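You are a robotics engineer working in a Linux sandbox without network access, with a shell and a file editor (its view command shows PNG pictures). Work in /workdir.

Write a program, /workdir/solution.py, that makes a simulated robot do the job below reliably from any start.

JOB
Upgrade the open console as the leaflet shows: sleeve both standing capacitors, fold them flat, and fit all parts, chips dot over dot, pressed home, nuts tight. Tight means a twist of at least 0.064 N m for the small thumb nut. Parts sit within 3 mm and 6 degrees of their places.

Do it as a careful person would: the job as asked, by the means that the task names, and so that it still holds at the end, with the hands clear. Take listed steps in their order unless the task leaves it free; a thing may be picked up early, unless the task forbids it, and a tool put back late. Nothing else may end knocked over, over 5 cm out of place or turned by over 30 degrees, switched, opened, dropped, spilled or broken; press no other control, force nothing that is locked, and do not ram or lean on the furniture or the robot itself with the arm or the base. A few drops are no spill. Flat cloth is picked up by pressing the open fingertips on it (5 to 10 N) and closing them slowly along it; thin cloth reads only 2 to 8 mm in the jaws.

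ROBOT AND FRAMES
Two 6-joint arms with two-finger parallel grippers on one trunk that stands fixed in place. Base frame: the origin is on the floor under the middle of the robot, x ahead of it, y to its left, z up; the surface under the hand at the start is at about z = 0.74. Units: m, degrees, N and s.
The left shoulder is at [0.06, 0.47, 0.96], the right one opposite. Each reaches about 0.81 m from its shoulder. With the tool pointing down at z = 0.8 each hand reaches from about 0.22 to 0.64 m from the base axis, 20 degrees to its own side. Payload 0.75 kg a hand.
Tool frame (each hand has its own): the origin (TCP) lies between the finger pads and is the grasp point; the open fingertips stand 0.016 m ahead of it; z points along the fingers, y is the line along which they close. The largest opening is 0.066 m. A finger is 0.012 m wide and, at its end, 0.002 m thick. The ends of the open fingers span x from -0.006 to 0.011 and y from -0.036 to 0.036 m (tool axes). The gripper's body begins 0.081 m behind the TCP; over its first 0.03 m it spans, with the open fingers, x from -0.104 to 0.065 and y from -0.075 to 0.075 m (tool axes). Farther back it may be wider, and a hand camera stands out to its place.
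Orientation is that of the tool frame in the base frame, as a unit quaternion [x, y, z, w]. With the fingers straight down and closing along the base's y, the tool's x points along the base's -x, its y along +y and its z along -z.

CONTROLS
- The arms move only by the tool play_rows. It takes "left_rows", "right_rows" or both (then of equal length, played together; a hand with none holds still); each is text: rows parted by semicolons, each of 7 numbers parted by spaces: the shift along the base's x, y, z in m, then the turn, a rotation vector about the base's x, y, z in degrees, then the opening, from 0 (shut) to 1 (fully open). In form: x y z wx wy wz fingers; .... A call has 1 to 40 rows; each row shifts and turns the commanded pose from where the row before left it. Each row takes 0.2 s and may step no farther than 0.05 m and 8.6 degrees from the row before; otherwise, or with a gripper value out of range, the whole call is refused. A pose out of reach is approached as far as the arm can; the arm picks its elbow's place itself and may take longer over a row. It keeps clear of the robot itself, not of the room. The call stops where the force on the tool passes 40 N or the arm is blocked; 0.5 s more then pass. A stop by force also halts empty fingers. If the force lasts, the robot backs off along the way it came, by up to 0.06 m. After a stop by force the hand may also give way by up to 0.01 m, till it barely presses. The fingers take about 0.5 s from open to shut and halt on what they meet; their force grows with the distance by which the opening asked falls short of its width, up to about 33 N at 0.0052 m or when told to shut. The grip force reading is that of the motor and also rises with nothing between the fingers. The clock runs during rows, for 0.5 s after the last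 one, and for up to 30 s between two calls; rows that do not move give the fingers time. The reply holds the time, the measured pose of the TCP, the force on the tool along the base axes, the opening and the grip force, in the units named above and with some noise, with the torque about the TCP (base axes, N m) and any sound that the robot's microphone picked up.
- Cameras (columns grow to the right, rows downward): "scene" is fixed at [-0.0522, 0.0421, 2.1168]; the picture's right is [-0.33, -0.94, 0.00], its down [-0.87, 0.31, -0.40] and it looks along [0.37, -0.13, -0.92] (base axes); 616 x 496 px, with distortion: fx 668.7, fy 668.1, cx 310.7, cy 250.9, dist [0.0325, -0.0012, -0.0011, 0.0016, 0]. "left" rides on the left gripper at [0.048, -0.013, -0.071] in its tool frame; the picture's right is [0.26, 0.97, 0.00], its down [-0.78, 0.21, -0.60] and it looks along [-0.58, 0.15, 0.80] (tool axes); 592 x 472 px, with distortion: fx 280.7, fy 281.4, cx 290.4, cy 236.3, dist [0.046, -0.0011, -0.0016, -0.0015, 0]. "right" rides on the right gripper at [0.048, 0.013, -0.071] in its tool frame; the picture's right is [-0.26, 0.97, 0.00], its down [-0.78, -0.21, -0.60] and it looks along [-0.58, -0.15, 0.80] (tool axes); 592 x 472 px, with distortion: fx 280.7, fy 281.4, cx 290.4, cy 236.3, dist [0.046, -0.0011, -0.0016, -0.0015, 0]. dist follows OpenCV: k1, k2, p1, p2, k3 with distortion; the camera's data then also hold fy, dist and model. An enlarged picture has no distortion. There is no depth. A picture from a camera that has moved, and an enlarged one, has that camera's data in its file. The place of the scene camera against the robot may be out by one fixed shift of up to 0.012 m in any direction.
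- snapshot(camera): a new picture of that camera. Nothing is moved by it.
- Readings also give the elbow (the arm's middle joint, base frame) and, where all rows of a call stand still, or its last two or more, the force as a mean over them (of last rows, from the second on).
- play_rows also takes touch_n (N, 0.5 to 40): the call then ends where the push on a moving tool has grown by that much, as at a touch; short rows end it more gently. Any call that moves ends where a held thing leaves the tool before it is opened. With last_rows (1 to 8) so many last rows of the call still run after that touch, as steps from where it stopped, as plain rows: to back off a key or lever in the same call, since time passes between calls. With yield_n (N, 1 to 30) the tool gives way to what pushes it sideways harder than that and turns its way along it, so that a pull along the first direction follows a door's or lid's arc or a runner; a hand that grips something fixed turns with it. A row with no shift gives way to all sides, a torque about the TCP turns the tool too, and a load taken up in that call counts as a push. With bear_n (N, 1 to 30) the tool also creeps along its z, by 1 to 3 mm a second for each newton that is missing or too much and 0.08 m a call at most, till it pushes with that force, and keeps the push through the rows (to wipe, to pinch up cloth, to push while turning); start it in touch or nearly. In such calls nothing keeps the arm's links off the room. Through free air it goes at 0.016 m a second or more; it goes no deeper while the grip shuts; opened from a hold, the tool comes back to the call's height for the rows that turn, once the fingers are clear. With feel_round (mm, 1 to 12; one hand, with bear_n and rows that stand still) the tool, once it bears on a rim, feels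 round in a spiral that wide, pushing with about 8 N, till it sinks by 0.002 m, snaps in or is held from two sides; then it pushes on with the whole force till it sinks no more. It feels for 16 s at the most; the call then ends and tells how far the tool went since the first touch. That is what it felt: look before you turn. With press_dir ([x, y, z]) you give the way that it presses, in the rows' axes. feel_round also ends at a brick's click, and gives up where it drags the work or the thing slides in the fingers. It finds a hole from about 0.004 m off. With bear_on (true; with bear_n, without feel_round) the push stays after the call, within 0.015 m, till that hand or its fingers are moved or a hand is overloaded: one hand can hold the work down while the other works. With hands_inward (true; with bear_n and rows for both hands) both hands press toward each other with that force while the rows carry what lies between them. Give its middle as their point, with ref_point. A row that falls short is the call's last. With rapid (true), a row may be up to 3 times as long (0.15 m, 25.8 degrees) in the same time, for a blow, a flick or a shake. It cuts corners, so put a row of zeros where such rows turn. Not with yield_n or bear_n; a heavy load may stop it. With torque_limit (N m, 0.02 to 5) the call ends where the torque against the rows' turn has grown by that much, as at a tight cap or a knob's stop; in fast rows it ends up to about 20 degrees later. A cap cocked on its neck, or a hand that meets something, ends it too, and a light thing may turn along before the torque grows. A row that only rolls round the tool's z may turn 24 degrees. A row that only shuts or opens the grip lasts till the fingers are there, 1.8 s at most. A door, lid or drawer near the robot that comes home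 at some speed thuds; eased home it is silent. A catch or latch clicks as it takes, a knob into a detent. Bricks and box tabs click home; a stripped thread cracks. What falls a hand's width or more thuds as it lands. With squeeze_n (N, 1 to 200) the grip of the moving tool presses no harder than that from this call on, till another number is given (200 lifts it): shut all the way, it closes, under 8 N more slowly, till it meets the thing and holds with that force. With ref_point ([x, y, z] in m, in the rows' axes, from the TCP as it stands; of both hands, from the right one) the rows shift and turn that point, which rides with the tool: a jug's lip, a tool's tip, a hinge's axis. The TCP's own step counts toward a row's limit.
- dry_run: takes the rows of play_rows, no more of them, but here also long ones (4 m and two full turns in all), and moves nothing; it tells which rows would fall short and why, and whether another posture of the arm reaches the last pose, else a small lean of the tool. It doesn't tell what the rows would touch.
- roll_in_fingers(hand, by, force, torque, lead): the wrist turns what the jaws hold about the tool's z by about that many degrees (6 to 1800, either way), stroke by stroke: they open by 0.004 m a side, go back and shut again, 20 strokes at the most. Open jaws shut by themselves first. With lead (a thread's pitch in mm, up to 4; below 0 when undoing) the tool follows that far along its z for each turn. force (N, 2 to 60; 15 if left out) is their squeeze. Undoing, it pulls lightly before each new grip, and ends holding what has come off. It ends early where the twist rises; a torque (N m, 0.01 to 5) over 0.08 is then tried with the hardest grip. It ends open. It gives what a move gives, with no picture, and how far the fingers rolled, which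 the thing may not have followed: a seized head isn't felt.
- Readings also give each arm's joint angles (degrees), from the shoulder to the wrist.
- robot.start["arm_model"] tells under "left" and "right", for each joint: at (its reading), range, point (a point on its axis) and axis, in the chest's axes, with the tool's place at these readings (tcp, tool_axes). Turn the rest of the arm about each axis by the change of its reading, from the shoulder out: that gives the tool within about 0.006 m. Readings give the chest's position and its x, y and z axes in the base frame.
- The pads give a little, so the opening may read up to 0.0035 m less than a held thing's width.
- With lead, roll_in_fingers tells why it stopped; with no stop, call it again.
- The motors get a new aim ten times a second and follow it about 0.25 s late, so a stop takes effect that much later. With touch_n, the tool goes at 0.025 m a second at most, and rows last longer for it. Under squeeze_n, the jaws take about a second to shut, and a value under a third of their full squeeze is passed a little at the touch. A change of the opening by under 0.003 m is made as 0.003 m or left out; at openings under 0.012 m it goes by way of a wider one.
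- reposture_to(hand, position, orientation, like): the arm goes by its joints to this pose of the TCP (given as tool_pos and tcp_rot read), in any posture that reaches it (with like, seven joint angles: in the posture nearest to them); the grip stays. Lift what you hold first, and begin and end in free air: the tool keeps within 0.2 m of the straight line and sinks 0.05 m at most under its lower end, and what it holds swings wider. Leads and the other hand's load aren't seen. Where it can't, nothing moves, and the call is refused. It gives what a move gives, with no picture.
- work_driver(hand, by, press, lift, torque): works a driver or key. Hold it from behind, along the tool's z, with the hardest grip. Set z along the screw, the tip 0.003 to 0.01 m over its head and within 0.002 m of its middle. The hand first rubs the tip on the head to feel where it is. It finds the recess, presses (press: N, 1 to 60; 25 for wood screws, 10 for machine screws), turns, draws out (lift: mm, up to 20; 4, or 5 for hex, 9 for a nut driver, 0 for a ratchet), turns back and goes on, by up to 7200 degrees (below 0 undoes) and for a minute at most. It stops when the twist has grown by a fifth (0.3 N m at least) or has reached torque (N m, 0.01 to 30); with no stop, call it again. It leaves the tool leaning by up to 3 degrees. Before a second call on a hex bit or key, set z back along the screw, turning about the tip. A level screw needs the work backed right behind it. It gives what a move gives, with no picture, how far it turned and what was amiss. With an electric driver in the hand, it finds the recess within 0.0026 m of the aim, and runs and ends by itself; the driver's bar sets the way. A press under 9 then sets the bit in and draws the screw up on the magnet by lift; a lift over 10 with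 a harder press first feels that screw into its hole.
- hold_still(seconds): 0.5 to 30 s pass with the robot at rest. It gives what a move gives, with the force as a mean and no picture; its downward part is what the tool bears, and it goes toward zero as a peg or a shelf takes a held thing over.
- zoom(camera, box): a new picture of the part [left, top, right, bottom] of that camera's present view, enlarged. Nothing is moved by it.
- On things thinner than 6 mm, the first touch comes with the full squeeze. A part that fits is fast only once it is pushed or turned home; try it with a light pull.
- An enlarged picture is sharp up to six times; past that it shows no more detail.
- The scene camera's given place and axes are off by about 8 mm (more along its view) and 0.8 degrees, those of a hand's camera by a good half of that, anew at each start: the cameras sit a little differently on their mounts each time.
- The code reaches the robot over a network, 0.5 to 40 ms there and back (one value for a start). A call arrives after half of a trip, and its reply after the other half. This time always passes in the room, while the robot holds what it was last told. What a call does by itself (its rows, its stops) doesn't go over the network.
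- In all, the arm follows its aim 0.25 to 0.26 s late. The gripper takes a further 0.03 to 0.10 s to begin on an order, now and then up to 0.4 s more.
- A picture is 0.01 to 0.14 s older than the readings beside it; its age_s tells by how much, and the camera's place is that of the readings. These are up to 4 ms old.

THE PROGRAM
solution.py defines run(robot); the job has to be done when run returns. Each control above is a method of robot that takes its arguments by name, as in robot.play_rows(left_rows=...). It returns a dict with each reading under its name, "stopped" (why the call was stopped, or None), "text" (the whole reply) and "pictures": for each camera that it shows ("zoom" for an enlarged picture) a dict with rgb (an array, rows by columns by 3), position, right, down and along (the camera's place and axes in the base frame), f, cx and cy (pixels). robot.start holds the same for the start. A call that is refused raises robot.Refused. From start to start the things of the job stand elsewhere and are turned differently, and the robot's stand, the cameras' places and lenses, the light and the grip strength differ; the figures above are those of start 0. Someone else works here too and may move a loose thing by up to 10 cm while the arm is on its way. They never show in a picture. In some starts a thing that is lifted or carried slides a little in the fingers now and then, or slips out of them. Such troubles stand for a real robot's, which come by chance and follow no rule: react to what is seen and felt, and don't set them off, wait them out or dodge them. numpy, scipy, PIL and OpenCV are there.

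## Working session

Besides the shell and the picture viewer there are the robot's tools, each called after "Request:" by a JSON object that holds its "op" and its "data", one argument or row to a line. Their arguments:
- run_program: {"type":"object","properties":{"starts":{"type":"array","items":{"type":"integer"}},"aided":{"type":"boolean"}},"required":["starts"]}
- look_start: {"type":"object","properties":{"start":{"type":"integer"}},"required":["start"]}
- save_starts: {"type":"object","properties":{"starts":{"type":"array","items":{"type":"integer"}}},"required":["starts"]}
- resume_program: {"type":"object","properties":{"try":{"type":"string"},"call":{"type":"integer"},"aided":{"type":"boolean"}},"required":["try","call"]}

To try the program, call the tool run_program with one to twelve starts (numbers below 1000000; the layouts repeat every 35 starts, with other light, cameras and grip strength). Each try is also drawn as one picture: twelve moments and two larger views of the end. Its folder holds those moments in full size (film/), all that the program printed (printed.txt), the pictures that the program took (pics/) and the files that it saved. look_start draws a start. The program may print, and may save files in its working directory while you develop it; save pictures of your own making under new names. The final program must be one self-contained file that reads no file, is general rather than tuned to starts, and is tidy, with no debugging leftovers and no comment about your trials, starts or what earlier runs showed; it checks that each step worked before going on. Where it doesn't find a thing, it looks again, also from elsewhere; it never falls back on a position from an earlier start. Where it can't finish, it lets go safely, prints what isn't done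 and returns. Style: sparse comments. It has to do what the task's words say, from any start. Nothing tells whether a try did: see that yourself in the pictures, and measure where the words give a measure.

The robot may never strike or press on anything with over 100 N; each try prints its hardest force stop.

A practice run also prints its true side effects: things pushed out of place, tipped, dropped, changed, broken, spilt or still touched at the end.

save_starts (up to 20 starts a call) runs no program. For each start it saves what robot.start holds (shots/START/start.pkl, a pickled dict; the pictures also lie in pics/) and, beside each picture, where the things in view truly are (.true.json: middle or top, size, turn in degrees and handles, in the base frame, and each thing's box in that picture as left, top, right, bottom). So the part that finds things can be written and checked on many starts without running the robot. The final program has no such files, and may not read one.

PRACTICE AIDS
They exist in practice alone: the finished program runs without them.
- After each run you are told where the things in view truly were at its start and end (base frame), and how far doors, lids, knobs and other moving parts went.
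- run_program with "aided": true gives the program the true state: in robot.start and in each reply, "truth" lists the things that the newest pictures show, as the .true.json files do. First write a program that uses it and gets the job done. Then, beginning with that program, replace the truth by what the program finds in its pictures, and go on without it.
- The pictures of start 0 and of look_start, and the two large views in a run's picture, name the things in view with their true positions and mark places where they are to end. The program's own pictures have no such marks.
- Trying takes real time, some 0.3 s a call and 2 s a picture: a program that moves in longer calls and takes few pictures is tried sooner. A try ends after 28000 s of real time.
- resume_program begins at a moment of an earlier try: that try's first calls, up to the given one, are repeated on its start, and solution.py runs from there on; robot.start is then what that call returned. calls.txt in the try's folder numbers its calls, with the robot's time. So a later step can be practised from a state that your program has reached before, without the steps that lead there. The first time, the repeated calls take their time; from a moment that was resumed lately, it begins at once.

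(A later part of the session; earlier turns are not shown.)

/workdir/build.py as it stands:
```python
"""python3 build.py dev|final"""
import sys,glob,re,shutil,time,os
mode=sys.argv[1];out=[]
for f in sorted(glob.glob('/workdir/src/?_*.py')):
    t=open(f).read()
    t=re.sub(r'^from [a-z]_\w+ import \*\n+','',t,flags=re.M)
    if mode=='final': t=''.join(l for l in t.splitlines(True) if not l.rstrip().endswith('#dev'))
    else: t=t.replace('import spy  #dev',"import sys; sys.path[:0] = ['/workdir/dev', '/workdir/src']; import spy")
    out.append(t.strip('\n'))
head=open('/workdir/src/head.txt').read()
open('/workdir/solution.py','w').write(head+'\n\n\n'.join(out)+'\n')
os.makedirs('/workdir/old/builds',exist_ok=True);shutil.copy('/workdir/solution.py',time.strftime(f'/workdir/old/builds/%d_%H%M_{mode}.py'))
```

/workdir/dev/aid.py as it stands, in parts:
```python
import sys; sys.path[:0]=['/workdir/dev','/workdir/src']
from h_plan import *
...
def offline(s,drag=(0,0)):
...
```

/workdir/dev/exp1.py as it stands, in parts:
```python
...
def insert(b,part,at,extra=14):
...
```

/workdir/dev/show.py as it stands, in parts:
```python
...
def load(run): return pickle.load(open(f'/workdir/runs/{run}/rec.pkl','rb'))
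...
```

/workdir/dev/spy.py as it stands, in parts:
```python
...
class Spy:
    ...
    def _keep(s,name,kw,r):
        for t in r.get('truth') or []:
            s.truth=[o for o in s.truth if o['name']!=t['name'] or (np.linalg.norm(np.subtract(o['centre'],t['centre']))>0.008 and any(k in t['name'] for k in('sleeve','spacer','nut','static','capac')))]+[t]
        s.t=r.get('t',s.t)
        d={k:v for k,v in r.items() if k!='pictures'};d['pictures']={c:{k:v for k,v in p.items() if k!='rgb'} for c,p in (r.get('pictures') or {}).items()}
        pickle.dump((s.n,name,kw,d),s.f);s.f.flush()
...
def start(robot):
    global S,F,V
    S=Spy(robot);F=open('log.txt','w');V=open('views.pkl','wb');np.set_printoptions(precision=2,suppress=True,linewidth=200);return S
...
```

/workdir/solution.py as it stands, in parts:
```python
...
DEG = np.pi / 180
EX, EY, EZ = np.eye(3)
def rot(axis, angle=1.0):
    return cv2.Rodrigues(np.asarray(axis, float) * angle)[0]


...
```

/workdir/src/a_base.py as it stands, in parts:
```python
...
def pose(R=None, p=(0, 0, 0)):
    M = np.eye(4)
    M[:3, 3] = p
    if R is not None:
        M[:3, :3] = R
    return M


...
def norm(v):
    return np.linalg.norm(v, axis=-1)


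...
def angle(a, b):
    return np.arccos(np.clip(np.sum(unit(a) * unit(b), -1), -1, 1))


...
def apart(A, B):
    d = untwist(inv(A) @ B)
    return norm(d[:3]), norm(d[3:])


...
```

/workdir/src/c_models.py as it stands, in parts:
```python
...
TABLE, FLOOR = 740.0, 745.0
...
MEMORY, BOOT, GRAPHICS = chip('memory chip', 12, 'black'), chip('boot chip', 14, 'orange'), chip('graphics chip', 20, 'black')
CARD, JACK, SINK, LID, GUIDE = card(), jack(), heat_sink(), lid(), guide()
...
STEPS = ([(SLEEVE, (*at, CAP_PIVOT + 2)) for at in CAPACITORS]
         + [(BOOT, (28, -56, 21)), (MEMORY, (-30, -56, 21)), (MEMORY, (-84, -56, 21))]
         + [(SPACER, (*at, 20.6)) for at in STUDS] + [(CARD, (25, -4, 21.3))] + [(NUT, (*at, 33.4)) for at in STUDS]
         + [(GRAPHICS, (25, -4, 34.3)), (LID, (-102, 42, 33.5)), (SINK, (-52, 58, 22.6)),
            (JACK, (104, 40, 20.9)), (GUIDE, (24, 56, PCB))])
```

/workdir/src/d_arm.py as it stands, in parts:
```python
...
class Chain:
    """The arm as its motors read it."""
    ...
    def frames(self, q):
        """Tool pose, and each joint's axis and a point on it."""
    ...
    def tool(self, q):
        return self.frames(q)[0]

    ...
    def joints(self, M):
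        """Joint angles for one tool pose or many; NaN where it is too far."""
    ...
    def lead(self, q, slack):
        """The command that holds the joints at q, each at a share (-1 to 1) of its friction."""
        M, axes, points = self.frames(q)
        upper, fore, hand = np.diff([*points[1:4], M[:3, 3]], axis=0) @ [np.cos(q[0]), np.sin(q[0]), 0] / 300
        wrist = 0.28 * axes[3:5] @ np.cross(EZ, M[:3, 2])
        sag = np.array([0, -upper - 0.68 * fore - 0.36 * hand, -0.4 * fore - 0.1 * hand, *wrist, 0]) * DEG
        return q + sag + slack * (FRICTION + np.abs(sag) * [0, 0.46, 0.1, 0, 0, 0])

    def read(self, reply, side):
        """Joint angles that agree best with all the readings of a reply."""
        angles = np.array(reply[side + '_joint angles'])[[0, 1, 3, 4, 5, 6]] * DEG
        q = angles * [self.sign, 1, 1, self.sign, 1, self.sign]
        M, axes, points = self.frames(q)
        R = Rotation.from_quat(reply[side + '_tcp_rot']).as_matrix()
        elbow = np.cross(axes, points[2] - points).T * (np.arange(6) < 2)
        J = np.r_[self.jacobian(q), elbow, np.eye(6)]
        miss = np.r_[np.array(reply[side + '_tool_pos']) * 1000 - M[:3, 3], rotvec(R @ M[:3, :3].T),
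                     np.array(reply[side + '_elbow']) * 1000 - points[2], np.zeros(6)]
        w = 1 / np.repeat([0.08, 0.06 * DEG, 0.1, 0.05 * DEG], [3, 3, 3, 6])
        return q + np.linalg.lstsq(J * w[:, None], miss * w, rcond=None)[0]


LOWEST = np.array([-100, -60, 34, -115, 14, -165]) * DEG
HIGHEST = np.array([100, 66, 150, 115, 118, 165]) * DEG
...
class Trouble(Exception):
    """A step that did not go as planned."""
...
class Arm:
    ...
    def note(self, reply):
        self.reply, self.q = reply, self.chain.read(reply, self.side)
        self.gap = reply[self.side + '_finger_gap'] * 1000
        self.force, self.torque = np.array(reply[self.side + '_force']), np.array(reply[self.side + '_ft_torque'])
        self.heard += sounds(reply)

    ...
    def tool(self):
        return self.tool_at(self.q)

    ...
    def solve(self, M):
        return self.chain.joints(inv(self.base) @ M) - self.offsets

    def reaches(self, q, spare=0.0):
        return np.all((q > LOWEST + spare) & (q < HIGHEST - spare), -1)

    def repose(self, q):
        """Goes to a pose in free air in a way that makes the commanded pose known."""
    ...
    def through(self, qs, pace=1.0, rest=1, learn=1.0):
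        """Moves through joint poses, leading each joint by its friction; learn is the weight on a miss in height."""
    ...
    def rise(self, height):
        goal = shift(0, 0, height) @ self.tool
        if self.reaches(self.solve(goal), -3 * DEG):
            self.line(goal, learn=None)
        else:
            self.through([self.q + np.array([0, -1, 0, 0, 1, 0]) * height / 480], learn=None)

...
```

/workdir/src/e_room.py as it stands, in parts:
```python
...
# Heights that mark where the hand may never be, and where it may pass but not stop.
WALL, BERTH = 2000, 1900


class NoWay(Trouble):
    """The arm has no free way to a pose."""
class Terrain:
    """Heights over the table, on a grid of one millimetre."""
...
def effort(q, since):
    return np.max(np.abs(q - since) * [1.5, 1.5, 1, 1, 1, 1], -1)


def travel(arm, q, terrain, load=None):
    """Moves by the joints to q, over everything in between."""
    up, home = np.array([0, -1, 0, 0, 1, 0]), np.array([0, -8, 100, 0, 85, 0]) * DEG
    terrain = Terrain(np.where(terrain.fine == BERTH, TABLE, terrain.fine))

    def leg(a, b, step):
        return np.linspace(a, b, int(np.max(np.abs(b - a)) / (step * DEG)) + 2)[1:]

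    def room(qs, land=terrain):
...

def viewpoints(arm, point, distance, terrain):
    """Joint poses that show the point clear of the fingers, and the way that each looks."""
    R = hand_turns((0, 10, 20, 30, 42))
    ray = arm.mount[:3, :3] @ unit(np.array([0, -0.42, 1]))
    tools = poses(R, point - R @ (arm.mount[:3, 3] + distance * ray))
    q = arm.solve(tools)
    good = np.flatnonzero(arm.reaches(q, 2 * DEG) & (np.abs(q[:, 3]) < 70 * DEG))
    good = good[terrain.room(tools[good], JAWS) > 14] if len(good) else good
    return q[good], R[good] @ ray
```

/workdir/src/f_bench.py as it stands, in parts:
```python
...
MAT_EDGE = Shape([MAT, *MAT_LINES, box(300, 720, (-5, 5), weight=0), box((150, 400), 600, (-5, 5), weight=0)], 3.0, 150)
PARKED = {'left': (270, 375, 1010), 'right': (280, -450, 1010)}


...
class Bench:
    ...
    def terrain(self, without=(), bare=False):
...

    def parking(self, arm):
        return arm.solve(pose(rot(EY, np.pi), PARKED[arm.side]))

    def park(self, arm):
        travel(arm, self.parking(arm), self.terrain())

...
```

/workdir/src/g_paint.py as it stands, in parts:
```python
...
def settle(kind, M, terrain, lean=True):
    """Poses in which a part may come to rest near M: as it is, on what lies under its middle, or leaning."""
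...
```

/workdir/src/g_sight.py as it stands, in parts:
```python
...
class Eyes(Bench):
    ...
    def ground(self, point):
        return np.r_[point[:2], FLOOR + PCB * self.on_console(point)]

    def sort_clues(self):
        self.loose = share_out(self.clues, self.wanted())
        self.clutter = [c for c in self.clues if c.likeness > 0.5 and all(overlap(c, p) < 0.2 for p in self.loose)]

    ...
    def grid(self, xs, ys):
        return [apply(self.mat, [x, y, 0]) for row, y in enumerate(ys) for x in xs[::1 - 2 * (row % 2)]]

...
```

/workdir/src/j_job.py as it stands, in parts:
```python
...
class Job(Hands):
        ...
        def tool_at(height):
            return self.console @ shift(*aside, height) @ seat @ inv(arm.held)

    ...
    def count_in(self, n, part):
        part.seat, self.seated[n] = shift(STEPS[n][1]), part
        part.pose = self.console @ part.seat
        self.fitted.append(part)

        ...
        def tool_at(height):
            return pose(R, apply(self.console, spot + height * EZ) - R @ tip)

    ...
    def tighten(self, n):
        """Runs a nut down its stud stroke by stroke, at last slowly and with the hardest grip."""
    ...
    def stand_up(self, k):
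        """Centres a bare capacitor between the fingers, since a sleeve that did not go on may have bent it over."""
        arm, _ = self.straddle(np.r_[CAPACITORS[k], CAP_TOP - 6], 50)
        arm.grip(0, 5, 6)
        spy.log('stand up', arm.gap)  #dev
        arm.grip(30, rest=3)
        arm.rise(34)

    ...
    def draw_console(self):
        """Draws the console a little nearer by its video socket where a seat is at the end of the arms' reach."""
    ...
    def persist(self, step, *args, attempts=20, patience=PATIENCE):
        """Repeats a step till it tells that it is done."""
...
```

```bash
cd /workdir; cat > dev/mock.py <<'EOF'
"""kinematic stand-in for the robot: smoke tests of the control flow only"""
import sys; sys.path[:0]=['/workdir/dev','/workdir/src']
from aid import *
import j_job
from j_job import *
class Mock:
    Refused=KeyError
    def __init__(s,n):
        s.start=pickle.load(open(f'/workdir/shots/{n}/start.pkl','rb'));s.r=dict(s.start);s.t=0;s.n=0;s.width=0
        s.ch={k:Chain(s.start,k) for k in('left','right')};s.M={k:s.ch[k].tool(s.ch[k].lead(s.ch[k].read(s.start,k),0)) for k in s.ch};s.gap={k:66 for k in s.ch}
    def reply(s):
        s.n+=1;r=dict(s.r);r['t']=s.t;r['text']='';r['stopped']=None
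        for k,c in s.ch.items():
            qc=c.joints(s.M[k]);q=qc-(c.lead(qc,0)-qc);M,ax,P=c.frames(q)
            r[k+'_tool_pos']=M[:3,3]/1000;r[k+'_tcp_rot']=Rotation.from_matrix(M[:3,:3]).as_quat();r[k+'_elbow']=P[2]/1000
            r[k+'_joint angles']=np.insert(q*[c.sign,1,1,c.sign,1,c.sign],2,0)/DEG;r[k+'_finger_gap']=max(s.gap[k],s.width)/1000
            r[k+'_ft_torque']=-M[:3,2]*getattr(s,'tw',0)
        return r
    def play_rows(s,left_rows=None,right_rows=None,**kw):
        k='left' if left_rows else 'right'
        for row in (left_rows or right_rows).split(';'):
            v=np.array(row.split(),float);assert np.isfinite(v).all();s.M[k]=pose(rot(v[3:6]*DEG)@s.M[k][:3,:3],s.M[k][:3,3]+1000*v[:3]);s.gap[k]=66*v[6];s.t+=.2
        s.t+=.5;return s.reply()
    def reposture_to(s,hand,position,orientation,like):
        s.M[hand]=pose(Rotation.from_quat(orientation).as_matrix(),np.array(position)*1000);return s.reply()
    def hold_still(s,seconds): s.t+=seconds;return s.reply()
    def zoom(s,camera,box):
        r=s.reply();p=dict(s.start['pictures'][camera]);r['pictures']={'zoom':p};return r
def job_of(n):
    b=offline(n);R=Mock(n);j=Job(R);j.console,j.tray,j.mat,j.surveyed=b.console,b.tray,b.mat,True
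    for p in b.loose: p.worth=p.area=100;p.dotted=True
    j.clues=b.loose;j.sort_clues();j.station=j.console
    j.see_console=lambda *a,**k:True
    for a in j.arms: a.repose(j.parking(a))
    return j,R
EOF
cat > dev/t43.py <<'EOF'
from mock import *
import spy;spy.log=lambda *a:print(*a) if a[0] in('stroke','stand up','drag','dragged','search','TROUBLE','tight travel') else None
np.set_printoptions(precision=1,suppress=True)
for n in (3,7,12):
    j,R=job_of(n)
    for k in(0,1): R.width=6;j.stand_up(k)
    R.width=19;j.station=None;print(j.draw_console(),j.draw_console());j.station=j.console
    for k in (5,6,7,8): j.count_in(k,next(p for p in j.loose if p.kind is STEPS[k][0]))
    R.width=13;j.seated[8].turned=1000*DEG;R.tw=.25;j.tighten(8);print(j.seated[8].fast,R.t)
    R.width=0;j.take_in=lambda *a,**k:None;j.clues=[c for c in j.clues if c.kind not in(BOOT,CARD)];j.sort_clues();t=R.t
    if n==3: print(j.persist(j.fit,2),R.t-t,R.n)
EOF
cd dev; time python3 t43.py; cat /tmp/t31_0.txt
```

```text
stand up 6.0
stand up 6.0
drag [-14.  12.   0.] 19.0 [-0.3 -0.1 -9.5]
dragged [-8.8 18.  15.5] [-0.5 -0.3  0.2]
drag [-8.8 -9.8  0. ] 19.0 [-0.4 -0.  -3.5]
dragged [ -6.8 -11.7  20. ] [-0.5 -0.3  0.2]
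False False
stroke 1000.0000000000001 [ 0.4 -1.3 -1.5] 13.0 drift [0. 0. 0.]Traceback (most recent call last):
  File "/workdir/dev/t43.py", line 9, in <module>
    R.width=13;j.seated[8].turned=1000*DEG;R.tw=.25;j.tighten(8);print(j.seated[8].fast,R.t)
                                                    ~~~~~~~~~^^^
  File "/workdir/src/j_job.py", line 262, in tighten
    descend(arm, tool_at(NUT_GRIP), (7, 0))
    ~~~~~~~^^^^^^^^^^^^^^^^^^^^^^^^^^^^^^^^
  File "/workdir/src/i_hands.py", line 38, in descend
    raise Trouble('something is in the way')
d_arm.Trouble: something is in the way

real	0m5.705s
user	0m5.210s
sys	0m0.337s
```

```bash
cd /workdir; python3 - <<'EOF'
import sys; sys.path.insert(0,'/workdir/dev'); from ed import *
f='/workdir/dev/mock.py'
sub(f,"qc=c.joints(s.M[k]);q=qc-(c.lead(qc,0)-qc);M,ax,P=c.frames(q)","s.settle(k);q=s.q[k];M,ax,P=c.frames(q)")
sub(f,"    def reply(s):","""    def settle(s,k,shake=False):
        c=s.ch[k];qc=c.joints(s.M[k]);q=qc-(c.lead(qc,0)-qc);F=c.lead(q,1)-c.lead(q,0);s.q=getattr(s,'q',{})
        s.q[k]=q if shake or k not in s.q else np.clip(s.q[k],q-F,q+F)
    def reply(s):""")
sub(f,"s.gap[k]=66*v[6];s.t+=.2","s.gap[k]=66*v[6];s.t+=.2;s.settle(k,norm(v[3:6])>9)")
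EOF
cd dev; time python3 t43.py; cat /tmp/t31_0.txt
```

```text
stand up 6.0
stand up 6.0
drag [-14.  12.   0.] 19.0 [-0.  0. -1.]
dragged [-14.1  12.2   0. ] [-0.5 -0.3  0.2]
False True
stroke 1000.0000000000001 [ 0.2 -0.9  4.4] 13.0 drift [0. 0. 0.]
stroke 1300.0000000000002 [ 0.1 -1.   4.4] 13.0 drift [0. 0. 0.]
stroke 1600.0000000000002 [ 0.2 -1.   4.4] 13.0 drift [0. 0. 0.]
True 76.5000000000004
search boot chip 1 32
search boot chip 2 6
search boot chip 3 14
search boot chip 4 27
tight travel 1200.0 [186.3 199. ]
tight travel 1520.0 [186.3 190.4]
tight travel 1120.0 [186.3 198. ]
tight travel 160.0 [186.3 198.2]
search boot chip 5 32
TROUBLE no boot chip was found
False 306.69999999999106 393
stand up 6.0
stand up 6.0
True True
stroke 1000.0000000000001 [ 0.3 -1.   4.4] 13.0 drift [0. 0. 0.]
stroke 1300.0000000000002 [ 0.3 -0.9  4.4] 13.0 drift [0. 0. 0.]
stroke 1600.0000000000002 [ 0.3 -0.9  4.4] 13.0 drift [0. 0. 0.]
True 64.30000000000027
stand up 6.0
stand up 6.0
True True
stroke 1000.0000000000001 [ 0.3 -1.   4.4] 13.0 drift [0. 0. 0.]
stroke 1300.0000000000002 [ 0.3 -0.9  4.4] 13.0 drift [0. 0. 0.]
stroke 1600.0000000000002 [ 0.3 -0.9  4.4] 13.0 drift [0. 0. 0.]
True 64.30000000000027
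real	0m34.983s
user	0m32.136s
sys	0m2.432s
```

```bash
cd /workdir; cat > dev/t44.py <<'EOF'
from mock import *
import spy;L=[];spy.log=lambda *a:L.append(a)
np.set_printoptions(precision=0,suppress=True)
for n in (3,7):
    j,R=job_of(n);land=j.terrain();rng=np.random.default_rng(1);bad=tot=0
    for p in j.grid((-170,-60,60,170),np.arange(-520,521,130)):
        for arm in j.arms:
            q,rays=viewpoints(arm,j.ground(p),rng.choice([170,300]),land)
            if not len(q): continue
            x=q[np.argmin(angle(rays,-EZ)+rng.uniform(0,.5,len(q)))]
            arm.repose(x);L.clear();tot+=1
            try: j.park(arm)
            except Trouble as e: pass
            if L: bad+=1;print(n,arm.side,p,arm.tool_at(x)[:3,3],x/DEG,L[0][1])
    print(bad,tot)
EOF
cd dev; time python3 t44.py; cat /tmp/t31_0.txt
```

```text
0 49
0 52
real	0m22.174s
user	0m20.503s
sys	0m1.155s
```

```bash
cd /workdir; grep -h "tight travel" runs/013_*/log.txt | sed 's/.*tight travel //' | sort -n | tr '\n' ';' | cut -c1-2500; echo; grep -n "travel(" src/*.py | wc -l; cat /tmp/t31_0.txt; ps aux | grep t31 | head -1
```

```text
22.33 [254.    21.93];22.92 [254.    22.12];30.01 [168.29  28.03];31.05 [62.65 21.91];34.59 [69.86 22.18];40.0 [-1010.19    16.  ];40.0 [-982.98   22.88];40.0 [-991.77   16.49];40.0 [17. 24.];40.0 [187.43 199.61];40.0 [28.03 80.28];40.0 [51.68 21.94];40.0 [59.   22.01];40.0 [62.01 17.81];40.38 [ 6.49 22.09];56.43 [75.86 21.49];60.29 [-1043.31     9.93];80.0 [-1083.01    56.42];80.0 [-1084.52    53.59];80.0 [-1084.83    66.97];80.0 [66.98 22.07];85.59 [53.66 21.81];120.0 [56.44 20.78];158.71 [   75.86 -1118.94];160.0 [-1082.97    75.86];160.0 [67.02 20.93];162.59 [69.86 21.87];173.2 [69.86 21.35];174.39 [   75.86 -1119.1 ];200.0 [-1073.63    24.  ];200.0 [-1082.04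    75.86];200.0 [-1084.65    69.86];237.73 [73.72 22.79];280.0 [-1084.68    69.86];280.0 [239.72  75.45];320.0 [-1083.51    73.69];480.0 [53.64 73.53];600.0 [205.92 208.94];600.0 [55.53 73.99];640.0 [-1083.22    73.53];680.0 [233.72 156.55];720.0 [84.93 80.06];760.0 [55.44 73.99];840.0 [-1081.88    71.77];1080.0 [205.86 212.1 ];1120.0 [75.45 71.53];1120.0 [75.45 71.53];1120.0 [75.45 71.53];1120.0 [75.45 71.53];1120.0 [75.45 71.53];1120.0 [75.45 71.53];1200.0 [194.06 191.41];1360.0 [239.72 168.96];

12
```

```bash
cd /workdir; cat > /tmp/e4.py <<'EOF'
import sys; sys.path.insert(0,'/workdir/dev'); from ed import *
cut('e_room','def travel(','def viewpoints(','''def parking(arm):
    return arm.solve(pose(rot(EY, np.pi), PARKED[arm.side]))


def joint_line(a, b, step):
    return np.linspace(a, b, int(np.max(np.abs(b - a)) / (step * DEG)) + 2)[1:]


def route(start, end, room, terrain):
    """The legs of a way by the joints that lifts and draws in no more than need be, and how much room it lacks."""
    up, home = np.array([0, -1, 0, 0, 1, 0]), np.array([0, -8, 100, 0, 85, 0]) * DEG
    ends, short = room([start, end], terrain), effort(end, start) < 12 * DEG
    needs = min(ends[0] - 2, 10), min(ends.min() - 2, 12) if short else 24, min(ends[1] - 2, 10)
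    lands = terrain, terrain if short else Terrain(np.maximum(terrain.fine, FLOOR + 16)), terrain
    best = np.inf, None
    for draw_in, lift in itertools.product((0, 0.3, 0.7), np.array([0, 2.5, 5, 8, 12, 17, 24]) * DEG):
        a, b = (np.clip(x + lift * up, np.minimum(LOWEST, x), np.maximum(HIGHEST, x)) for x in (start, end))
        c, d = (x + draw_in * (home - x) * [0, 1, 1, 0, 1, 0] for x in (a, b))
        stops = start, a, c, d, b, end
        legs = [(x, y, k) for x, y, k in zip(stops, stops[1:], (0, 1, 1, 1, 2)) if np.any(x != y)]
        lack = sum(np.clip(needs[k] - room(joint_line(x, y, 2), lands[k]), 0, 40).sum() for x, y, k in legs)
        if lack < best[0]:
            best = lack, [(x, y) for x, y, _ in legs]
        if lack == 0:
            break
    return best


def travel(arm, q, terrain, load=None):
    """Moves by the joints to q, over everything in between."""
    def room(qs, land):
        return land.room(np.array([arm.tool_at(x) for x in qs]), max(arm.gap, arm.opening), load)

    def rows(a, b):
        tools = [arm.chain.tool(x) for x in [a, *joint_line(a, b, 3)]]
        steps = np.array([apart(A, B) for A, B in zip(tools, tools[1:])]) / [46, 8 * DEG]
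        return [*np.linspace(a, b, int(steps.max() * len(steps)) + 2)[1:], b]

    if not arm.reaches(q, -3.5 * DEG):
        raise Trouble('out of reach')
    terrain = Terrain(np.where(terrain.fine == BERTH, TABLE, terrain.fine))
    if arm.adrift and -10 < room([arm.q], terrain)[0] <= 22:
        arm.rise(34)
    if arm.adrift and room([arm.q], terrain)[0] > 22:
        arm.repose(arm.q)
    lack, legs = route(arm.goal, q, room, terrain)
    if lack > 30:
        out, back = route(arm.goal, parking(arm), room, terrain), route(parking(arm), q, room, terrain)
        spy.log('tight travel', lack, out[0], back[0], room([arm.goal, q], terrain))  #dev
        if out[0] + back[0] + 30 < lack:
            lack, legs = out[0] + back[0], out[1] + back[1]
    if lack > 400 and room([arm.goal], terrain)[0] > -300:
        raise NoWay('no free way for the arm')
    arm.through([x for leg in legs for x in rows(*leg)] or [q])


''')
sub('e_room','''WALL, BERTH = 2000, 1900
''','''WALL, BERTH = 2000, 1900
PARKED = {'left': (270, 375, 1010), 'right': (280, -450, 1010)}
''')
sub('f_bench','''PARKED = {'left': (270, 375, 1010), 'right': (280, -450, 1010)}
''','')
sub('f_bench','''    def parking(self, arm):
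        return arm.solve(pose(rot(EY, np.pi), PARKED[arm.side]))

''','')
for f in('f_bench','g_sight'): sub(f,'self.parking(','parking(',0)
sub('/workdir/dev/mock.py','j.parking(','parking(',0)
EOF
python3 /tmp/e4.py; python3 build.py dev; python3 dev/lint.py; cd dev; python3 t43.py | grep -v stroke; cat /tmp/t31_0.txt
```

```text
dups ['PATIENCE']
undefined y in top
undefined x in top
undefined z in top
undefined at in top
undefined turn in top
undefined self in top
unused ['about_tips']
unread attrs []
unknown self/arm attrs {'WAYS', 'ORIGIN', 'n', 'SIZE'}
longest line 156
stand up 6.0
stand up 6.0
drag [-14.  12.   0.] 19.0 [-0.  0. -1.]
dragged [-14.1  12.2   0. ] [-0.5 -0.3  0.2]
False True
True 76.5000000000004
search boot chip 1 32
search boot chip 2 6
search boot chip 3 14
search boot chip 4 27
tight travel 1200.0 0.0 480.0 [186.3 199. ]
tight travel 1520.0 0.0 920.0 [186.3 190.4]
tight travel 1120.0 0.0 0.0 [186.3 198. ]
search boot chip 5 32
TROUBLE no boot chip was found
False 311.69999999999084 396
stand up 6.0
stand up 6.0
True True
True 64.30000000000027
stand up 6.0
stand up 6.0
True True
True 64.30000000000027
```

```bash
cd /workdir; for i in $(seq 1 50); do pgrep -f t31.py >/dev/null || break; sleep 10; done; cat /tmp/t31_0.txt | cut -c1-200
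```

```text
011_start113 93 fits 15 got; false [1.34, 0.41] 2 105 s
011_start216 89 fits 15 got; false [0.64, 0.41, 0.35, 0.3, 0.29, 0.29] 6 138 s
011_start188 97 fits 15 got; false [1.03, 0.66, 0.59, 0.56, 0.55, 0.51] 15 99 s
     boot chi [465 338 744] up1.00 w703 l1.03D e0.64 tilt 2 None thumb nu [457 328 746] up0.01 w107 l0.51
     sleeve [298 159 744] up0.00 w37 l0.16 e0.51 tilt 90 (array([ 0., 19., -0.]), 90) 
     MISSED sleeve [-164.  194.   -1.] 90 []
011_start151 83 fits 15 got; false [0.55, 0.5, 0.41, 0.37, 0.32, 0.27] 12 126 s
     memory c [317 263 749] up1.00 w870 l1.30D e0.87 tilt 1 (array([ 1., -1., -4.]), 17) 
011_start84 110 fits 14 got; false [0.58, 0.58, 0.43, 0.43, 0.35, 0.3] 11 106 s
     memory c [318  17 744] up-1.00 w312 l0.62 e0.46 tilt 179 (array([-5., 61.,  0.]), 0) boot chi [315  14 744] up-1.00 w280 l0.57
     MISSED heat sink [-187.   65.    7.] 0 ['memory c [318  17 744] up-1.00 w312 l0.62', 'memory c [318  17 744] up-1.00 w312 l0.62', 'boot chi [315  14 744] up-1.00 w280 l0.57']
     MISSED memory chip [-182.    5.   -1.] 0 ['memory c [319 -40 744] up1.00 w133 l0.37', 'boot chi [323 -37 748] up-0.03 w130 l0.52', 'boot chi [321 -36 748] up-0.10 w78 l0.39']
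011_start50 128 fits 14 got; false [0.59, 0.56, 0.51, 0.41, 0.39, 0.39] 47 91 s
     jack blo [ 474 -431  754] up-0.19 w264 l0.16 e0.46 tilt 101 (array([1., 1., 1.]), 90) heat sin [ 477 -450  753] up0.04 w209 l0.34
```

Request:
{"op": "run_program", "data": {
  "starts": [9,10,11,12,16,17,18,19,4,7]
}}

```text
start 9: the program ran to its end; ended at 1447 s after 992 calls; force stops 0; side effects: none; picture: runs/014_start9/film.png
truly, at the start (base frame, m): open console middle [0.475, -0.05, 0.766], turned -90.0 degrees; shrink sleeve middle [0.278, -0.164, 0.744], turned -67.0 degrees; shrink sleeve middle [0.493, 0.286, 0.749], turned -9.0 degrees; nylon spacer middle [0.286, 0.099, 0.746], turned 127.0 degrees; nylon spacer middle [0.315, -0.302, 0.751], turned -78.0 degrees; heat sink middle [0.573, 0.162, 0.757], turned 45.0 degrees; cartridge guide middle [0.555, -0.26, 0.758], turned -90.0 degrees; static memory chip middle [0.269, 0.173, 0.744], turned 178.0 degrees; static memory chip middle [0.311, 0.257, 0.754], turned -12.0 degrees; boot chip middle [0.535, 0.308, 0.751], turned -169.0 degrees; upgrade card middle [0.42, -0.285, 0.761], turned -90.0 degrees; small thumb nut middle [0.354, -0.285, 0.751], turned 124.0 degrees; small thumb nut middle [0.344, -0.46, 0.747], turned -119.0 degrees; graphics chip middle [0.49, -0.255, 0.757], turned -90.0 degrees; modulator lid middle [0.52, 0.245, 0.757], turned -90.0 degrees; jack block middle [0.54, -0.387, 0.758], turned 85.0 degrees
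truly, at the end (base frame, m): open console middle [0.473, -0.052, 0.766], turned -90.0 degrees; shrink sleeve middle [0.459, 0.0, 0.772], turned -90.0 degrees; nylon spacer middle [0.469, -0.032, 0.771], turned 124.0 degrees; heat sink middle [0.531, 0.0, 0.78], turned 90.0 degrees; cartridge guide middle [0.529, -0.075, 0.778], turned 90.0 degrees; static memory chip middle [0.417, -0.022, 0.77], turned -90.0 degrees; static memory chip middle [0.417, 0.032, 0.77], turned -90.0 degrees; boot chip middle [0.417, -0.08, 0.77], turned -90.0 degrees; upgrade card middle [0.469, -0.077, 0.774], turned -90.0 degrees; small thumb nut middle [0.469, -0.032, 0.785], turned 101.0 degrees; small thumb nut middle [0.469, -0.122, 0.785], turned 139.0 degrees; graphics chip middle [0.469, -0.077, 0.783], turned -90.0 degrees; modulator lid middle [0.515, 0.05, 0.784], turned 90.0 degrees; jack block middle [0.514, -0.161, 0.781], turned -90.0 degrees
The console is upgraded.

start 10: the program ran to its end; ended at 2657 s after 1790 calls; force stops 1, the hardest at 40 N; side effects: none; picture: runs/014_start10/film.png
truly, at the start (base frame, m): open console middle [0.525, -0.05, 0.766], turned -90.0 degrees; shrink sleeve middle [0.331, 0.012, 0.744], turned -43.0 degrees; shrink sleeve middle [0.643, 0.187, 0.749], turned -10.0 degrees; nylon spacer middle [0.403, -0.122, 0.751], turned -8.0 degrees; nylon spacer middle [0.518, -0.323, 0.751], turned 77.0 degrees; heat sink middle [0.32, 0.083, 0.752], turned -10.0 degrees; cartridge guide middle [0.605, -0.26, 0.758], turned -90.0 degrees; static memory chip middle [0.324, 0.164, 0.744], turned 64.0 degrees; static memory chip middle [0.537, 0.172, 0.749], turned 76.0 degrees; boot chip middle [0.41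, 0.199, 0.749], turned 22.0 degrees; upgrade card middle [0.47, -0.285, 0.761], turned -90.0 degrees; small thumb nut middle [0.371, -0.26, 0.751], turned -89.0 degrees; small thumb nut middle [0.496, -0.456, 0.747], turned 43.0 degrees; graphics chip middle [0.547, -0.232, 0.756], turned 26.0 degrees; modulator lid middle [0.57, 0.245, 0.757], turned -90.0 degrees; jack block middle [0.633, -0.353, 0.759], turned 84.0 degrees
truly, at the end (base frame, m): open console middle [0.5, -0.072, 0.766], turned -91.0 degrees; shrink sleeve middle [0.485, 0.012, 0.772], turned -91.0 degrees; shrink sleeve middle [0.485, -0.02, 0.772], turned -91.0 degrees; nylon spacer middle [0.496, -0.142, 0.771], turned 12.0 degrees; heat sink middle [0.559, -0.02, 0.78], turned -91.0 degrees; cartridge guide middle [0.556, -0.096, 0.778], turned -91.0 degrees; static memory chip middle [0.445, 0.013, 0.77], turned -91.0 degrees; static memory chip middle [0.444, -0.041, 0.77], turned -90.0 degrees; boot chip middle [0.444, -0.099, 0.77], turned -91.0 degrees; upgrade card middle [0.496, -0.097, 0.774], turned -91.0 degrees; small thumb nut middle [0.496, -0.052, 0.785], turned -56.0 degrees; small thumb nut middle [0.495, -0.142, 0.785], turned 160.0 degrees; graphics chip middle [0.496, -0.097, 0.783], turned -91.0 degrees; modulator lid middle [0.543, 0.03, 0.784], turned -91.0 degrees; jack block middle [0.633, -0.353, 0.759], turned 84.0 degrees
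Not done: fit the jack block

start 11: the program ran to its end; ended at 1658 s after 1052 calls; force stops 0; side effects: none; picture: runs/014_start11/film.png
truly, at the start (base frame, m): open console middle [0.475, -0.05, 0.766], turned -90.0 degrees; shrink sleeve middle [0.281, -0.033, 0.744], turned 134.0 degrees; shrink sleeve middle [0.426, 0.191, 0.749], turned -5.0 degrees; nylon spacer middle [0.368, 0.085, 0.751], turned -18.0 degrees; nylon spacer middle [0.593, -0.262, 0.751], turned 123.0 degrees; heat sink middle [0.502, 0.152, 0.757], turned 172.0 degrees; cartridge guide middle [0.555, -0.26, 0.758], turned -90.0 degrees; static memory chip middle [0.29, 0.143, 0.744], turned 58.0 degrees; static memory chip middle [0.316, 0.269, 0.753], turned 169.0 degrees; boot chip middle [0.547, 0.336, 0.744], turned 118.0 degrees; upgrade card middle [0.42, -0.285, 0.761], turned -90.0 degrees; small thumb nut middle [0.361, -0.307, 0.751], turned 13.0 degrees; small thumb nut middle [0.328, -0.334, 0.751], turned 153.0 degrees; graphics chip middle [0.49, -0.255, 0.757], turned -90.0 degrees; modulator lid middle [0.52, 0.245, 0.757], turned -90.0 degrees; jack block middle [0.358, -0.431, 0.756], turned -11.0 degrees
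truly, at the end (base frame, m): open console middle [0.471, -0.052, 0.766], turned -89.0 degrees; shrink sleeve middle [0.456, 0.0, 0.772], turned -89.0 degrees; shrink sleeve middle [0.454, 0.032, 0.772], turned -89.0 degrees; nylon spacer middle [0.467, -0.122, 0.771], turned -72.0 degrees; heat sink middle [0.528, 0.0, 0.78], turned -89.0 degrees; cartridge guide middle [0.527, -0.075, 0.778], turned -89.0 degrees; static memory chip middle [0.414, 0.031, 0.77], turned -89.0 degrees; static memory chip middle [0.414, -0.023, 0.77], turned -89.0 degrees; boot chip middle [0.415, -0.081, 0.77], turned -90.0 degrees; upgrade card middle [0.467, -0.077, 0.774], turned -90.0 degrees; small thumb nut middle [0.467, -0.122, 0.785], turned 30.0 degrees; small thumb nut middle [0.466, -0.032, 0.785], turned -88.0 degrees; graphics chip middle [0.467, -0.077, 0.783], turned -90.0 degrees; modulator lid middle [0.511, 0.05, 0.784], turned -89.0 degrees; jack block middle [0.512, -0.161, 0.781], turned -89.0 degrees
The console is upgraded.

start 12: the program ran to its end; ended at 1595 s after 1088 calls; force stops 0; side effects: none; picture: runs/014_start12/film.png
truly, at the start (base frame, m): open console middle [0.475, -0.05, 0.766], turned -90.0 degrees; shrink sleeve middle [0.396, 0.151, 0.749], turned -1.0 degrees; shrink sleeve middle [0.384, 0.219, 0.749], turned 4.0 degrees; nylon spacer middle [0.329, -0.166, 0.751], turned 67.0 degrees; nylon spacer middle [0.465, -0.326, 0.751], turned -64.0 degrees; heat sink middle [0.543, 0.153, 0.757], turned -71.0 degrees; cartridge guide middle [0.555, -0.26, 0.758], turned -90.0 degrees; static memory chip middle [0.43, 0.15, 0.757], turned -90.0 degrees; static memory chip middle [0.597, 0.194, 0.752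], turned -103.0 degrees; boot chip middle [0.439, 0.333, 0.744], turned 16.0 degrees; upgrade card middle [0.307, -0.277, 0.759], turned 123.0 degrees; small thumb nut middle [0.525, -0.327, 0.751], turned 107.0 degrees; small thumb nut middle [0.488, -0.443, 0.747], turned -98.0 degrees; graphics chip middle [0.423, -0.255, 0.754], turned -11.0 degrees; modulator lid middle [0.52, 0.245, 0.757], turned -90.0 degrees; jack block middle [0.317, -0.387, 0.759], turned -179.0 degrees
truly, at the end (base frame, m): open console middle [0.471, -0.051, 0.766], turned -90.0 degrees; shrink sleeve middle [0.455, 0.033, 0.772], turned -90.0 degrees; shrink sleeve middle [0.457, 0.001, 0.772], turned -90.0 degrees; nylon spacer middle [0.467, -0.12, 0.771], turned -75.0 degrees; heat sink middle [0.529, 0.001, 0.78], turned -90.0 degrees; cartridge guide middle [0.527, -0.075, 0.778], turned 90.0 degrees; static memory chip middle [0.415, -0.021, 0.77], turned -90.0 degrees; static memory chip middle [0.415, 0.033, 0.77], turned -90.0 degrees; boot chip middle [0.415, -0.079, 0.77], turned -90.0 degrees; upgrade card middle [0.467, -0.076, 0.774], turned -90.0 degrees; small thumb nut middle [0.467, -0.121, 0.785], turned -180.0 degrees; small thumb nut middle [0.467, -0.031, 0.785], turned -104.0 degrees; graphics chip middle [0.467, -0.076, 0.783], turned -90.0 degrees; modulator lid middle [0.513, 0.051, 0.784], turned 90.0 degrees; jack block middle [0.511, -0.16, 0.781], turned -90.0 degrees
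The console is upgraded.

start 16: the program ran to its end; ended at 2567 s after 1746 calls; force stops 0; side effects: none; picture: runs/014_start16/film.png
truly, at the start (base frame, m): open console middle [0.432, -0.03, 0.766], turned -88.0 degrees; shrink sleeve middle [0.28, 0.034, 0.744], turned -27.0 degrees; shrink sleeve middle [0.298, 0.195, 0.744], turned 14.0 degrees; nylon spacer middle [0.365, -0.198, 0.751], turned 66.0 degrees; nylon spacer middle [0.293, -0.295, 0.746], turned -139.0 degrees; heat sink middle [0.584, 0.135, 0.757], turned -2.0 degrees; cartridge guide middle [0.569, -0.274, 0.758], turned -90.0 degrees; static memory chip middle [0.325, 0.135, 0.754], turned -179.0 degrees; static memory chip middle [0.515, 0.168, 0.749], turned 124.0 degrees; boot chip middle [0.391, 0.28, 0.752], turned -64.0 degrees; upgrade card middle [0.485, -0.293, 0.759], turned 15.0 degrees; small thumb nut middle [0.394, -0.325, 0.751], turned -36.0 degrees; small thumb nut middle [0.46, -0.399, 0.751], turned 79.0 degrees; graphics chip middle [0.283, -0.193, 0.744], turned -164.0 degrees; modulator lid middle [0.534, 0.231, 0.757], turned -90.0 degrees; jack block middle [0.513, -0.462, 0.753], turned -115.0 degrees
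truly, at the end (base frame, m): open console middle [0.429, -0.031, 0.766], turned -90.0 degrees; shrink sleeve middle [0.413, 0.02, 0.772], turned -89.0 degrees; shrink sleeve middle [0.414, 0.053, 0.772], turned -89.0 degrees; nylon spacer middle [0.424, -0.011, 0.771], turned -30.0 degrees; heat sink middle [0.487, 0.021, 0.78], turned -90.0 degrees; cartridge guide middle [0.57, -0.274, 0.758], turned -90.0 degrees; static memory chip middle [0.372, 0.052, 0.77], turned -89.0 degrees; static memory chip middle [0.372, -0.002, 0.77], turned -90.0 degrees; boot chip middle [0.373, -0.06, 0.77], turned -89.0 degrees; upgrade card middle [0.425, -0.056, 0.774], turned -89.0 degrees; small thumb nut middle [0.425, -0.101, 0.785], turned 165.0 degrees; graphics chip middle [0.425, -0.056, 0.783], turned -89.0 degrees; modulator lid middle [0.47, 0.071, 0.784], turned -89.0 degrees; jack block middle [0.47, -0.14, 0.781], turned -89.0 degrees; standing blue capacitor middle [0.417, 0.052, 0.773], turned to 90.0 degrees (shut 0.0, open 90.0)
truly, parts that move: standing blue capacitor turns from 0 (shut) to 90 (open) degrees: 90 at the start, 90 to 90 on the way, 90 at the end
Not done: fit the cartridge guide

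start 17: the program ran to its end; ended at 1523 s after 1031 calls; force stops 0; side effects: none; picture: runs/014_start17/film.png
truly, at the start (base frame, m): open console middle [0.475, -0.05, 0.766], turned -90.0 degrees; shrink sleeve middle [0.479, 0.145, 0.749], turned 6.0 degrees; shrink sleeve middle [0.622, 0.24, 0.744], turned -121.0 degrees; nylon spacer middle [0.351, 0.101, 0.751], turned 143.0 degrees; heat sink middle [0.561, 0.146, 0.757], turned 92.0 degrees; cartridge guide middle [0.521, -0.312, 0.758], turned -1.0 degrees; static memory chip middle [0.284, 0.137, 0.744], turned -140.0 degrees; static memory chip middle [0.581, 0.302, 0.752], turned 8.0 degrees; upgrade card middle [0.42, -0.285, 0.761], turned -90.0 degrees; small thumb nut middle [0.526, -0.272, 0.751], turned 143.0 degrees; small thumb nut middle [0.388, -0.421, 0.747], turned -138.0 degrees; graphics chip middle [0.49, -0.255, 0.757], turned -90.0 degrees; modulator lid middle [0.52, 0.245, 0.757], turned -90.0 degrees; jack block middle [0.567, -0.446, 0.749], turned -94.0 degrees; standing blue capacitor middle [0.477, 0.034, 0.785], turned to 0.0 degrees (shut 0.0, open 90.0); standing brown capacitor middle [0.477, 0.002, 0.785], turned to 0.0 degrees (shut 0.0, open 90.0)
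truly, at the end (base frame, m): open console middle [0.473, -0.051, 0.766], turned -89.0 degrees; shrink sleeve middle [0.456, 0.033, 0.772], turned -89.0 degrees; shrink sleeve middle [0.455, 0.001, 0.772], turned -89.0 degrees; nylon spacer middle [0.47, -0.121, 0.771], turned 43.0 degrees; heat sink middle [0.53, 0.001, 0.78], turned 91.0 degrees; cartridge guide middle [0.529, -0.075, 0.778], turned -90.0 degrees; static memory chip middle [0.416, 0.032, 0.77], turned -90.0 degrees; static memory chip middle [0.416, -0.022, 0.77], turned -89.0 degrees; boot chip middle [0.417, -0.08, 0.77], turned -89.0 degrees; upgrade card middle [0.469, -0.076, 0.774], turned -89.0 degrees; small thumb nut middle [0.469, -0.121, 0.785], turned 166.0 degrees; small thumb nut middle [0.468, -0.031, 0.785], turned -120.0 degrees; graphics chip middle [0.469, -0.076, 0.783], turned -89.0 degrees; modulator lid middle [0.514, 0.051, 0.784], turned 91.0 degrees; jack block middle [0.514, -0.16, 0.781], turned -89.0 degrees
truly, parts that move: standing blue capacitor turns from 0 (shut) to 90 (open) degrees: 0 at the start, -1.3 to 90 on the way, 90 at the end; standing brown capacitor turns from 0 (shut) to 90 (open) degrees: 0 at the start, -3.1 to 90 on the way, 90 at the end
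The console is upgraded.

start 18: the program ran to its end; ended at 3764 s after 2028 calls; force stops 1, the hardest at 40 N; side effects: none; picture: runs/014_start18/film.png
truly, at the start (base frame, m): open console middle [0.472, -0.022, 0.766], turned 95.0 degrees; shrink sleeve middle [0.276, 0.055, 0.744], turned 75.0 degrees; shrink sleeve middle [0.621, 0.196, 0.744], turned 97.0 degrees; nylon spacer middle [0.325, -0.097, 0.751], turned 151.0 degrees; nylon spacer middle [0.293, -0.286, 0.746], turned 28.0 degrees; heat sink middle [0.544, 0.159, 0.757], turned 109.0 degrees; cartridge guide middle [0.555, -0.26, 0.758], turned -90.0 degrees; static memory chip middle [0.43, 0.15, 0.757], turned -90.0 degrees; static memory chip middle [0.405, 0.297, 0.752], turned 146.0 degrees; boot chip middle [0.373, 0.215, 0.751], turned 108.0 degrees; upgrade card middle [0.388, -0.277, 0.758], turned 170.0 degrees; small thumb nut middle [0.355, -0.326, 0.751], turned -90.0 degrees; small thumb nut middle [0.509, -0.457, 0.747], turned -166.0 degrees; graphics chip middle [0.49, -0.255, 0.757], turned -90.0 degrees; modulator lid middle [0.52, 0.245, 0.757], turned -90.0 degrees; jack block middle [0.398, -0.464, 0.753], turned -11.0 degrees
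truly, at the end (base frame, m): open console middle [0.465, -0.025, 0.766], turned 99.0 degrees; shrink sleeve middle [0.492, -0.105, 0.772], turned 99.0 degrees; shrink sleeve middle [0.621, 0.196, 0.744], turned 97.0 degrees; nylon spacer middle [0.472, -0.043, 0.771], turned 75.0 degrees; heat sink middle [0.415, -0.085, 0.78], turned 99.0 degrees; cartridge guide middle [0.406, -0.009, 0.778], turned 99.0 degrees; static memory chip middle [0.533, -0.099, 0.77], turned 99.0 degrees; static memory chip middle [0.525, -0.046, 0.77], turned 99.0 degrees; boot chip middle [0.516, 0.012, 0.77], turned 99.0 degrees; upgrade card middle [0.465, 0.001, 0.774], turned 99.0 degrees; small thumb nut middle [0.472, -0.044, 0.785], turned -137.0 degrees; small thumb nut middle [0.458, 0.045, 0.785], turned -152.0 degrees; graphics chip middle [0.465, 0.001, 0.783], turned 99.0 degrees; modulator lid middle [0.438, -0.132, 0.784], turned -81.0 degrees; jack block middle [0.409, 0.077, 0.781], turned 99.0 degrees
Not done: fit the sleeve, fold a capacitor

start 19: the program ran to its end; ended at 1483 s after 995 calls; force stops 0; side effects: none; picture: runs/014_start19/film.png
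truly, at the start (base frame, m): open console middle [0.475, -0.05, 0.766], turned -90.0 degrees; shrink sleeve middle [0.392, 0.151, 0.749], turned 6.0 degrees; shrink sleeve middle [0.348, 0.285, 0.749], turned 4.0 degrees; nylon spacer middle [0.33, 0.054, 0.751], turned 39.0 degrees; nylon spacer middle [0.376, -0.272, 0.751], turned -168.0 degrees; heat sink middle [0.506, 0.133, 0.757], turned -179.0 degrees; cartridge guide middle [0.555, -0.26, 0.758], turned -90.0 degrees; static memory chip middle [0.435, 0.164, 0.755], turned 1.0 degrees; static memory chip middle [0.508, 0.303, 0.754], turned -43.0 degrees; boot chip middle [0.591, 0.303, 0.754], turned 65.0 degrees; upgrade card middle [0.316, -0.322, 0.758], turned 4.0 degrees; small thumb nut middle [0.462, -0.272, 0.751], turned -90.0 degrees; graphics chip middle [0.519, -0.256, 0.749], turned 100.0 degrees; modulator lid middle [0.52, 0.245, 0.757], turned -90.0 degrees; jack block middle [0.33, -0.46, 0.753], turned 116.0 degrees; standing blue capacitor middle [0.477, 0.034, 0.785], turned to 0.0 degrees (shut 0.0, open 90.0)
truly, at the end (base frame, m): open console middle [0.47, -0.052, 0.766], turned -87.0 degrees; shrink sleeve middle [0.451, 0.031, 0.772], turned 93.0 degrees; shrink sleeve middle [0.452, -0.001, 0.772], turned -87.0 degrees; nylon spacer middle [0.466, -0.032, 0.771], turned 122.0 degrees; heat sink middle [0.526, 0.003, 0.78], turned 92.0 degrees; cartridge guide middle [0.527, -0.073, 0.778], turned 93.0 degrees; static memory chip middle [0.41, 0.029, 0.77], turned -87.0 degrees; static memory chip middle [0.413, -0.025, 0.77], turned -87.0 degrees; boot chip middle [0.416, -0.083, 0.77], turned -87.0 degrees; upgrade card middle [0.467, -0.077, 0.774], turned -87.0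 degrees; small thumb nut middle [0.47, -0.122, 0.785], turned 33.0 degrees; small thumb nut middle [0.465, -0.032, 0.785], turned 154.0 degrees; graphics chip middle [0.467, -0.077, 0.783], turned -87.0 degrees; modulator lid middle [0.507, 0.052, 0.784], turned 93.0 degrees; jack block middle [0.515, -0.159, 0.781], turned -87.0 degrees
truly, parts that move: standing blue capacitor turns from 0 (shut) to 90 (open) degrees: 0 at the start, -2.5 to 90 on the way, 90 at the end; standing brown capacitor turns from 0 (shut) to 90 (open) degrees: 0 at the start, -3.1 to 90 on the way, 90 at the end
The console is upgraded.

start 4: the program ran to its end; ended at 2254 s after 1411 calls; force stops 0; side effects: none; picture: runs/014_start4/film.png
truly, at the start (base frame, m): open console middle [0.472, -0.07, 0.766], turned 95.0 degrees; shrink sleeve middle [0.295, 0.104, 0.744], turned -94.0 degrees; shrink sleeve middle [0.358, 0.232, 0.749], turned 17.0 degrees; nylon spacer middle [0.323, 0.025, 0.751], turned 3.0 degrees; nylon spacer middle [0.316, -0.346, 0.751], turned -47.0 degrees; heat sink middle [0.584, 0.105, 0.757], turned 85.0 degrees; cartridge guide middle [0.555, -0.31, 0.758], turned -90.0 degrees; static memory chip middle [0.486, 0.114, 0.749], turned 163.0 degrees; static memory chip middle [0.279, 0.248, 0.744], turned 63.0 degrees; boot chip middle [0.571, 0.29, 0.744], turned -159.0 degrees; upgrade card middle [0.453, -0.314, 0.753], turned 107.0 degrees; small thumb nut middle [0.295, -0.38, 0.747], turned 88.0 degrees; graphics chip middle [0.29, -0.306, 0.751], turned 147.0 degrees; modulator lid middle [0.52, 0.195, 0.757], turned -90.0 degrees; jack block middle [0.464, -0.42, 0.758], turned -149.0 degrees; standing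 brown capacitor middle [0.474, -0.122, 0.785], turned to 0.0 degrees (shut 0.0, open 90.0)
truly, at the end (base frame, m): open console middle [0.464, -0.062, 0.766], turned 96.0 degrees; shrink sleeve middle [0.488, -0.144, 0.772], turned -84.0 degrees; shrink sleeve middle [0.484, -0.113, 0.772], turned 96.0 degrees; nylon spacer middle [0.471, -0.082, 0.771], turned -13.0 degrees; heat sink middle [0.412, -0.119, 0.78], turned -84.0 degrees; cartridge guide middle [0.407, -0.043, 0.778], turned 95.0 degrees; static memory chip middle [0.523, -0.087, 0.77], turned 96.0 degrees; static memory chip middle [0.528, -0.14, 0.77], turned 96.0 degrees; boot chip middle [0.518, -0.029, 0.77], turned 95.0 degrees; upgrade card middle [0.466, -0.037, 0.774], turned 96.0 degrees; small thumb nut middle [0.47, -0.082, 0.785], turned -145.0 degrees; small thumb nut middle [0.462, 0.008, 0.785], turned 21.0 degrees; graphics chip middle [0.466, -0.037, 0.783], turned 96.0 degrees; modulator lid middle [0.432, -0.168, 0.784], turned 96.0 degrees; jack block middle [0.414, 0.042, 0.781], turned 96.0 degrees
truly, parts that move: standing brown capacitor turns from 0 (shut) to 90 (open) degrees: 0 at the start, 0 to 90 on the way, 90 at the end; standing blue capacitor turns from 0 (shut) to 90 (open) degrees: 0 at the start, 0 to 90 on the way, 90 at the end
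The console is upgraded.

start 7: the program ran to its end; ended at 1607 s after 1072 calls; force stops 0; side effects: none; picture: runs/014_start7/film.png
truly, at the start (base frame, m): open console middle [0.475, -0.05, 0.766], turned -90.0 degrees; shrink sleeve middle [0.268, -0.06, 0.744], turned 108.0 degrees; shrink sleeve middle [0.548, 0.176, 0.749], turned -10.0 degrees; nylon spacer middle [0.331, 0.033, 0.751], turned 100.0 degrees; nylon spacer middle [0.595, -0.28, 0.751], turned -52.0 degrees; heat sink middle [0.492, 0.133, 0.757], turned -127.0 degrees; cartridge guide middle [0.555, -0.26, 0.758], turned -90.0 degrees; static memory chip middle [0.403, 0.146, 0.749], turned 72.0 degrees; static memory chip middle [0.345, 0.209, 0.749], turned -25.0 degrees; boot chip middle [0.614, 0.216, 0.748], turned 76.0 degrees; upgrade card middle [0.444, -0.274, 0.753], turned -90.0 degrees; small thumb nut middle [0.36, -0.271, 0.751], turned 71.0 degrees; small thumb nut middle [0.469, -0.468, 0.747], turned -162.0 degrees; graphics chip middle [0.49, -0.255, 0.757], turned -90.0 degrees; modulator lid middle [0.52, 0.245, 0.757], turned -90.0 degrees; jack block middle [0.41, -0.373, 0.758], turned 48.0 degrees
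truly, at the end (base frame, m): open console middle [0.472, -0.053, 0.766], turned -90.0 degrees; shrink sleeve middle [0.456, -0.001, 0.772], turned -90.0 degrees; shrink sleeve middle [0.456, 0.031, 0.772], turned -90.0 degrees; nylon spacer middle [0.468, -0.033, 0.771], turned 21.0 degrees; heat sink middle [0.53, -0.001, 0.78], turned -90.0 degrees; cartridge guide middle [0.529, -0.077, 0.778], turned -90.0 degrees; static memory chip middle [0.416, -0.024, 0.77], turned -90.0 degrees; static memory chip middle [0.416, 0.03, 0.77], turned -90.0 degrees; boot chip middle [0.416, -0.082, 0.77], turned -90.0 degrees; upgrade card middle [0.468, -0.078, 0.774], turned -90.0 degrees; small thumb nut middle [0.468, -0.033, 0.785], turned 170.0 degrees; small thumb nut middle [0.468, -0.123, 0.785], turned -104.0 degrees; graphics chip middle [0.468, -0.078, 0.783], turned -90.0 degrees; modulator lid middle [0.513, 0.049, 0.784], turned -89.0 degrees; jack block middle [0.513, -0.162, 0.781], turned -90.0 degrees
The console is upgraded.
```

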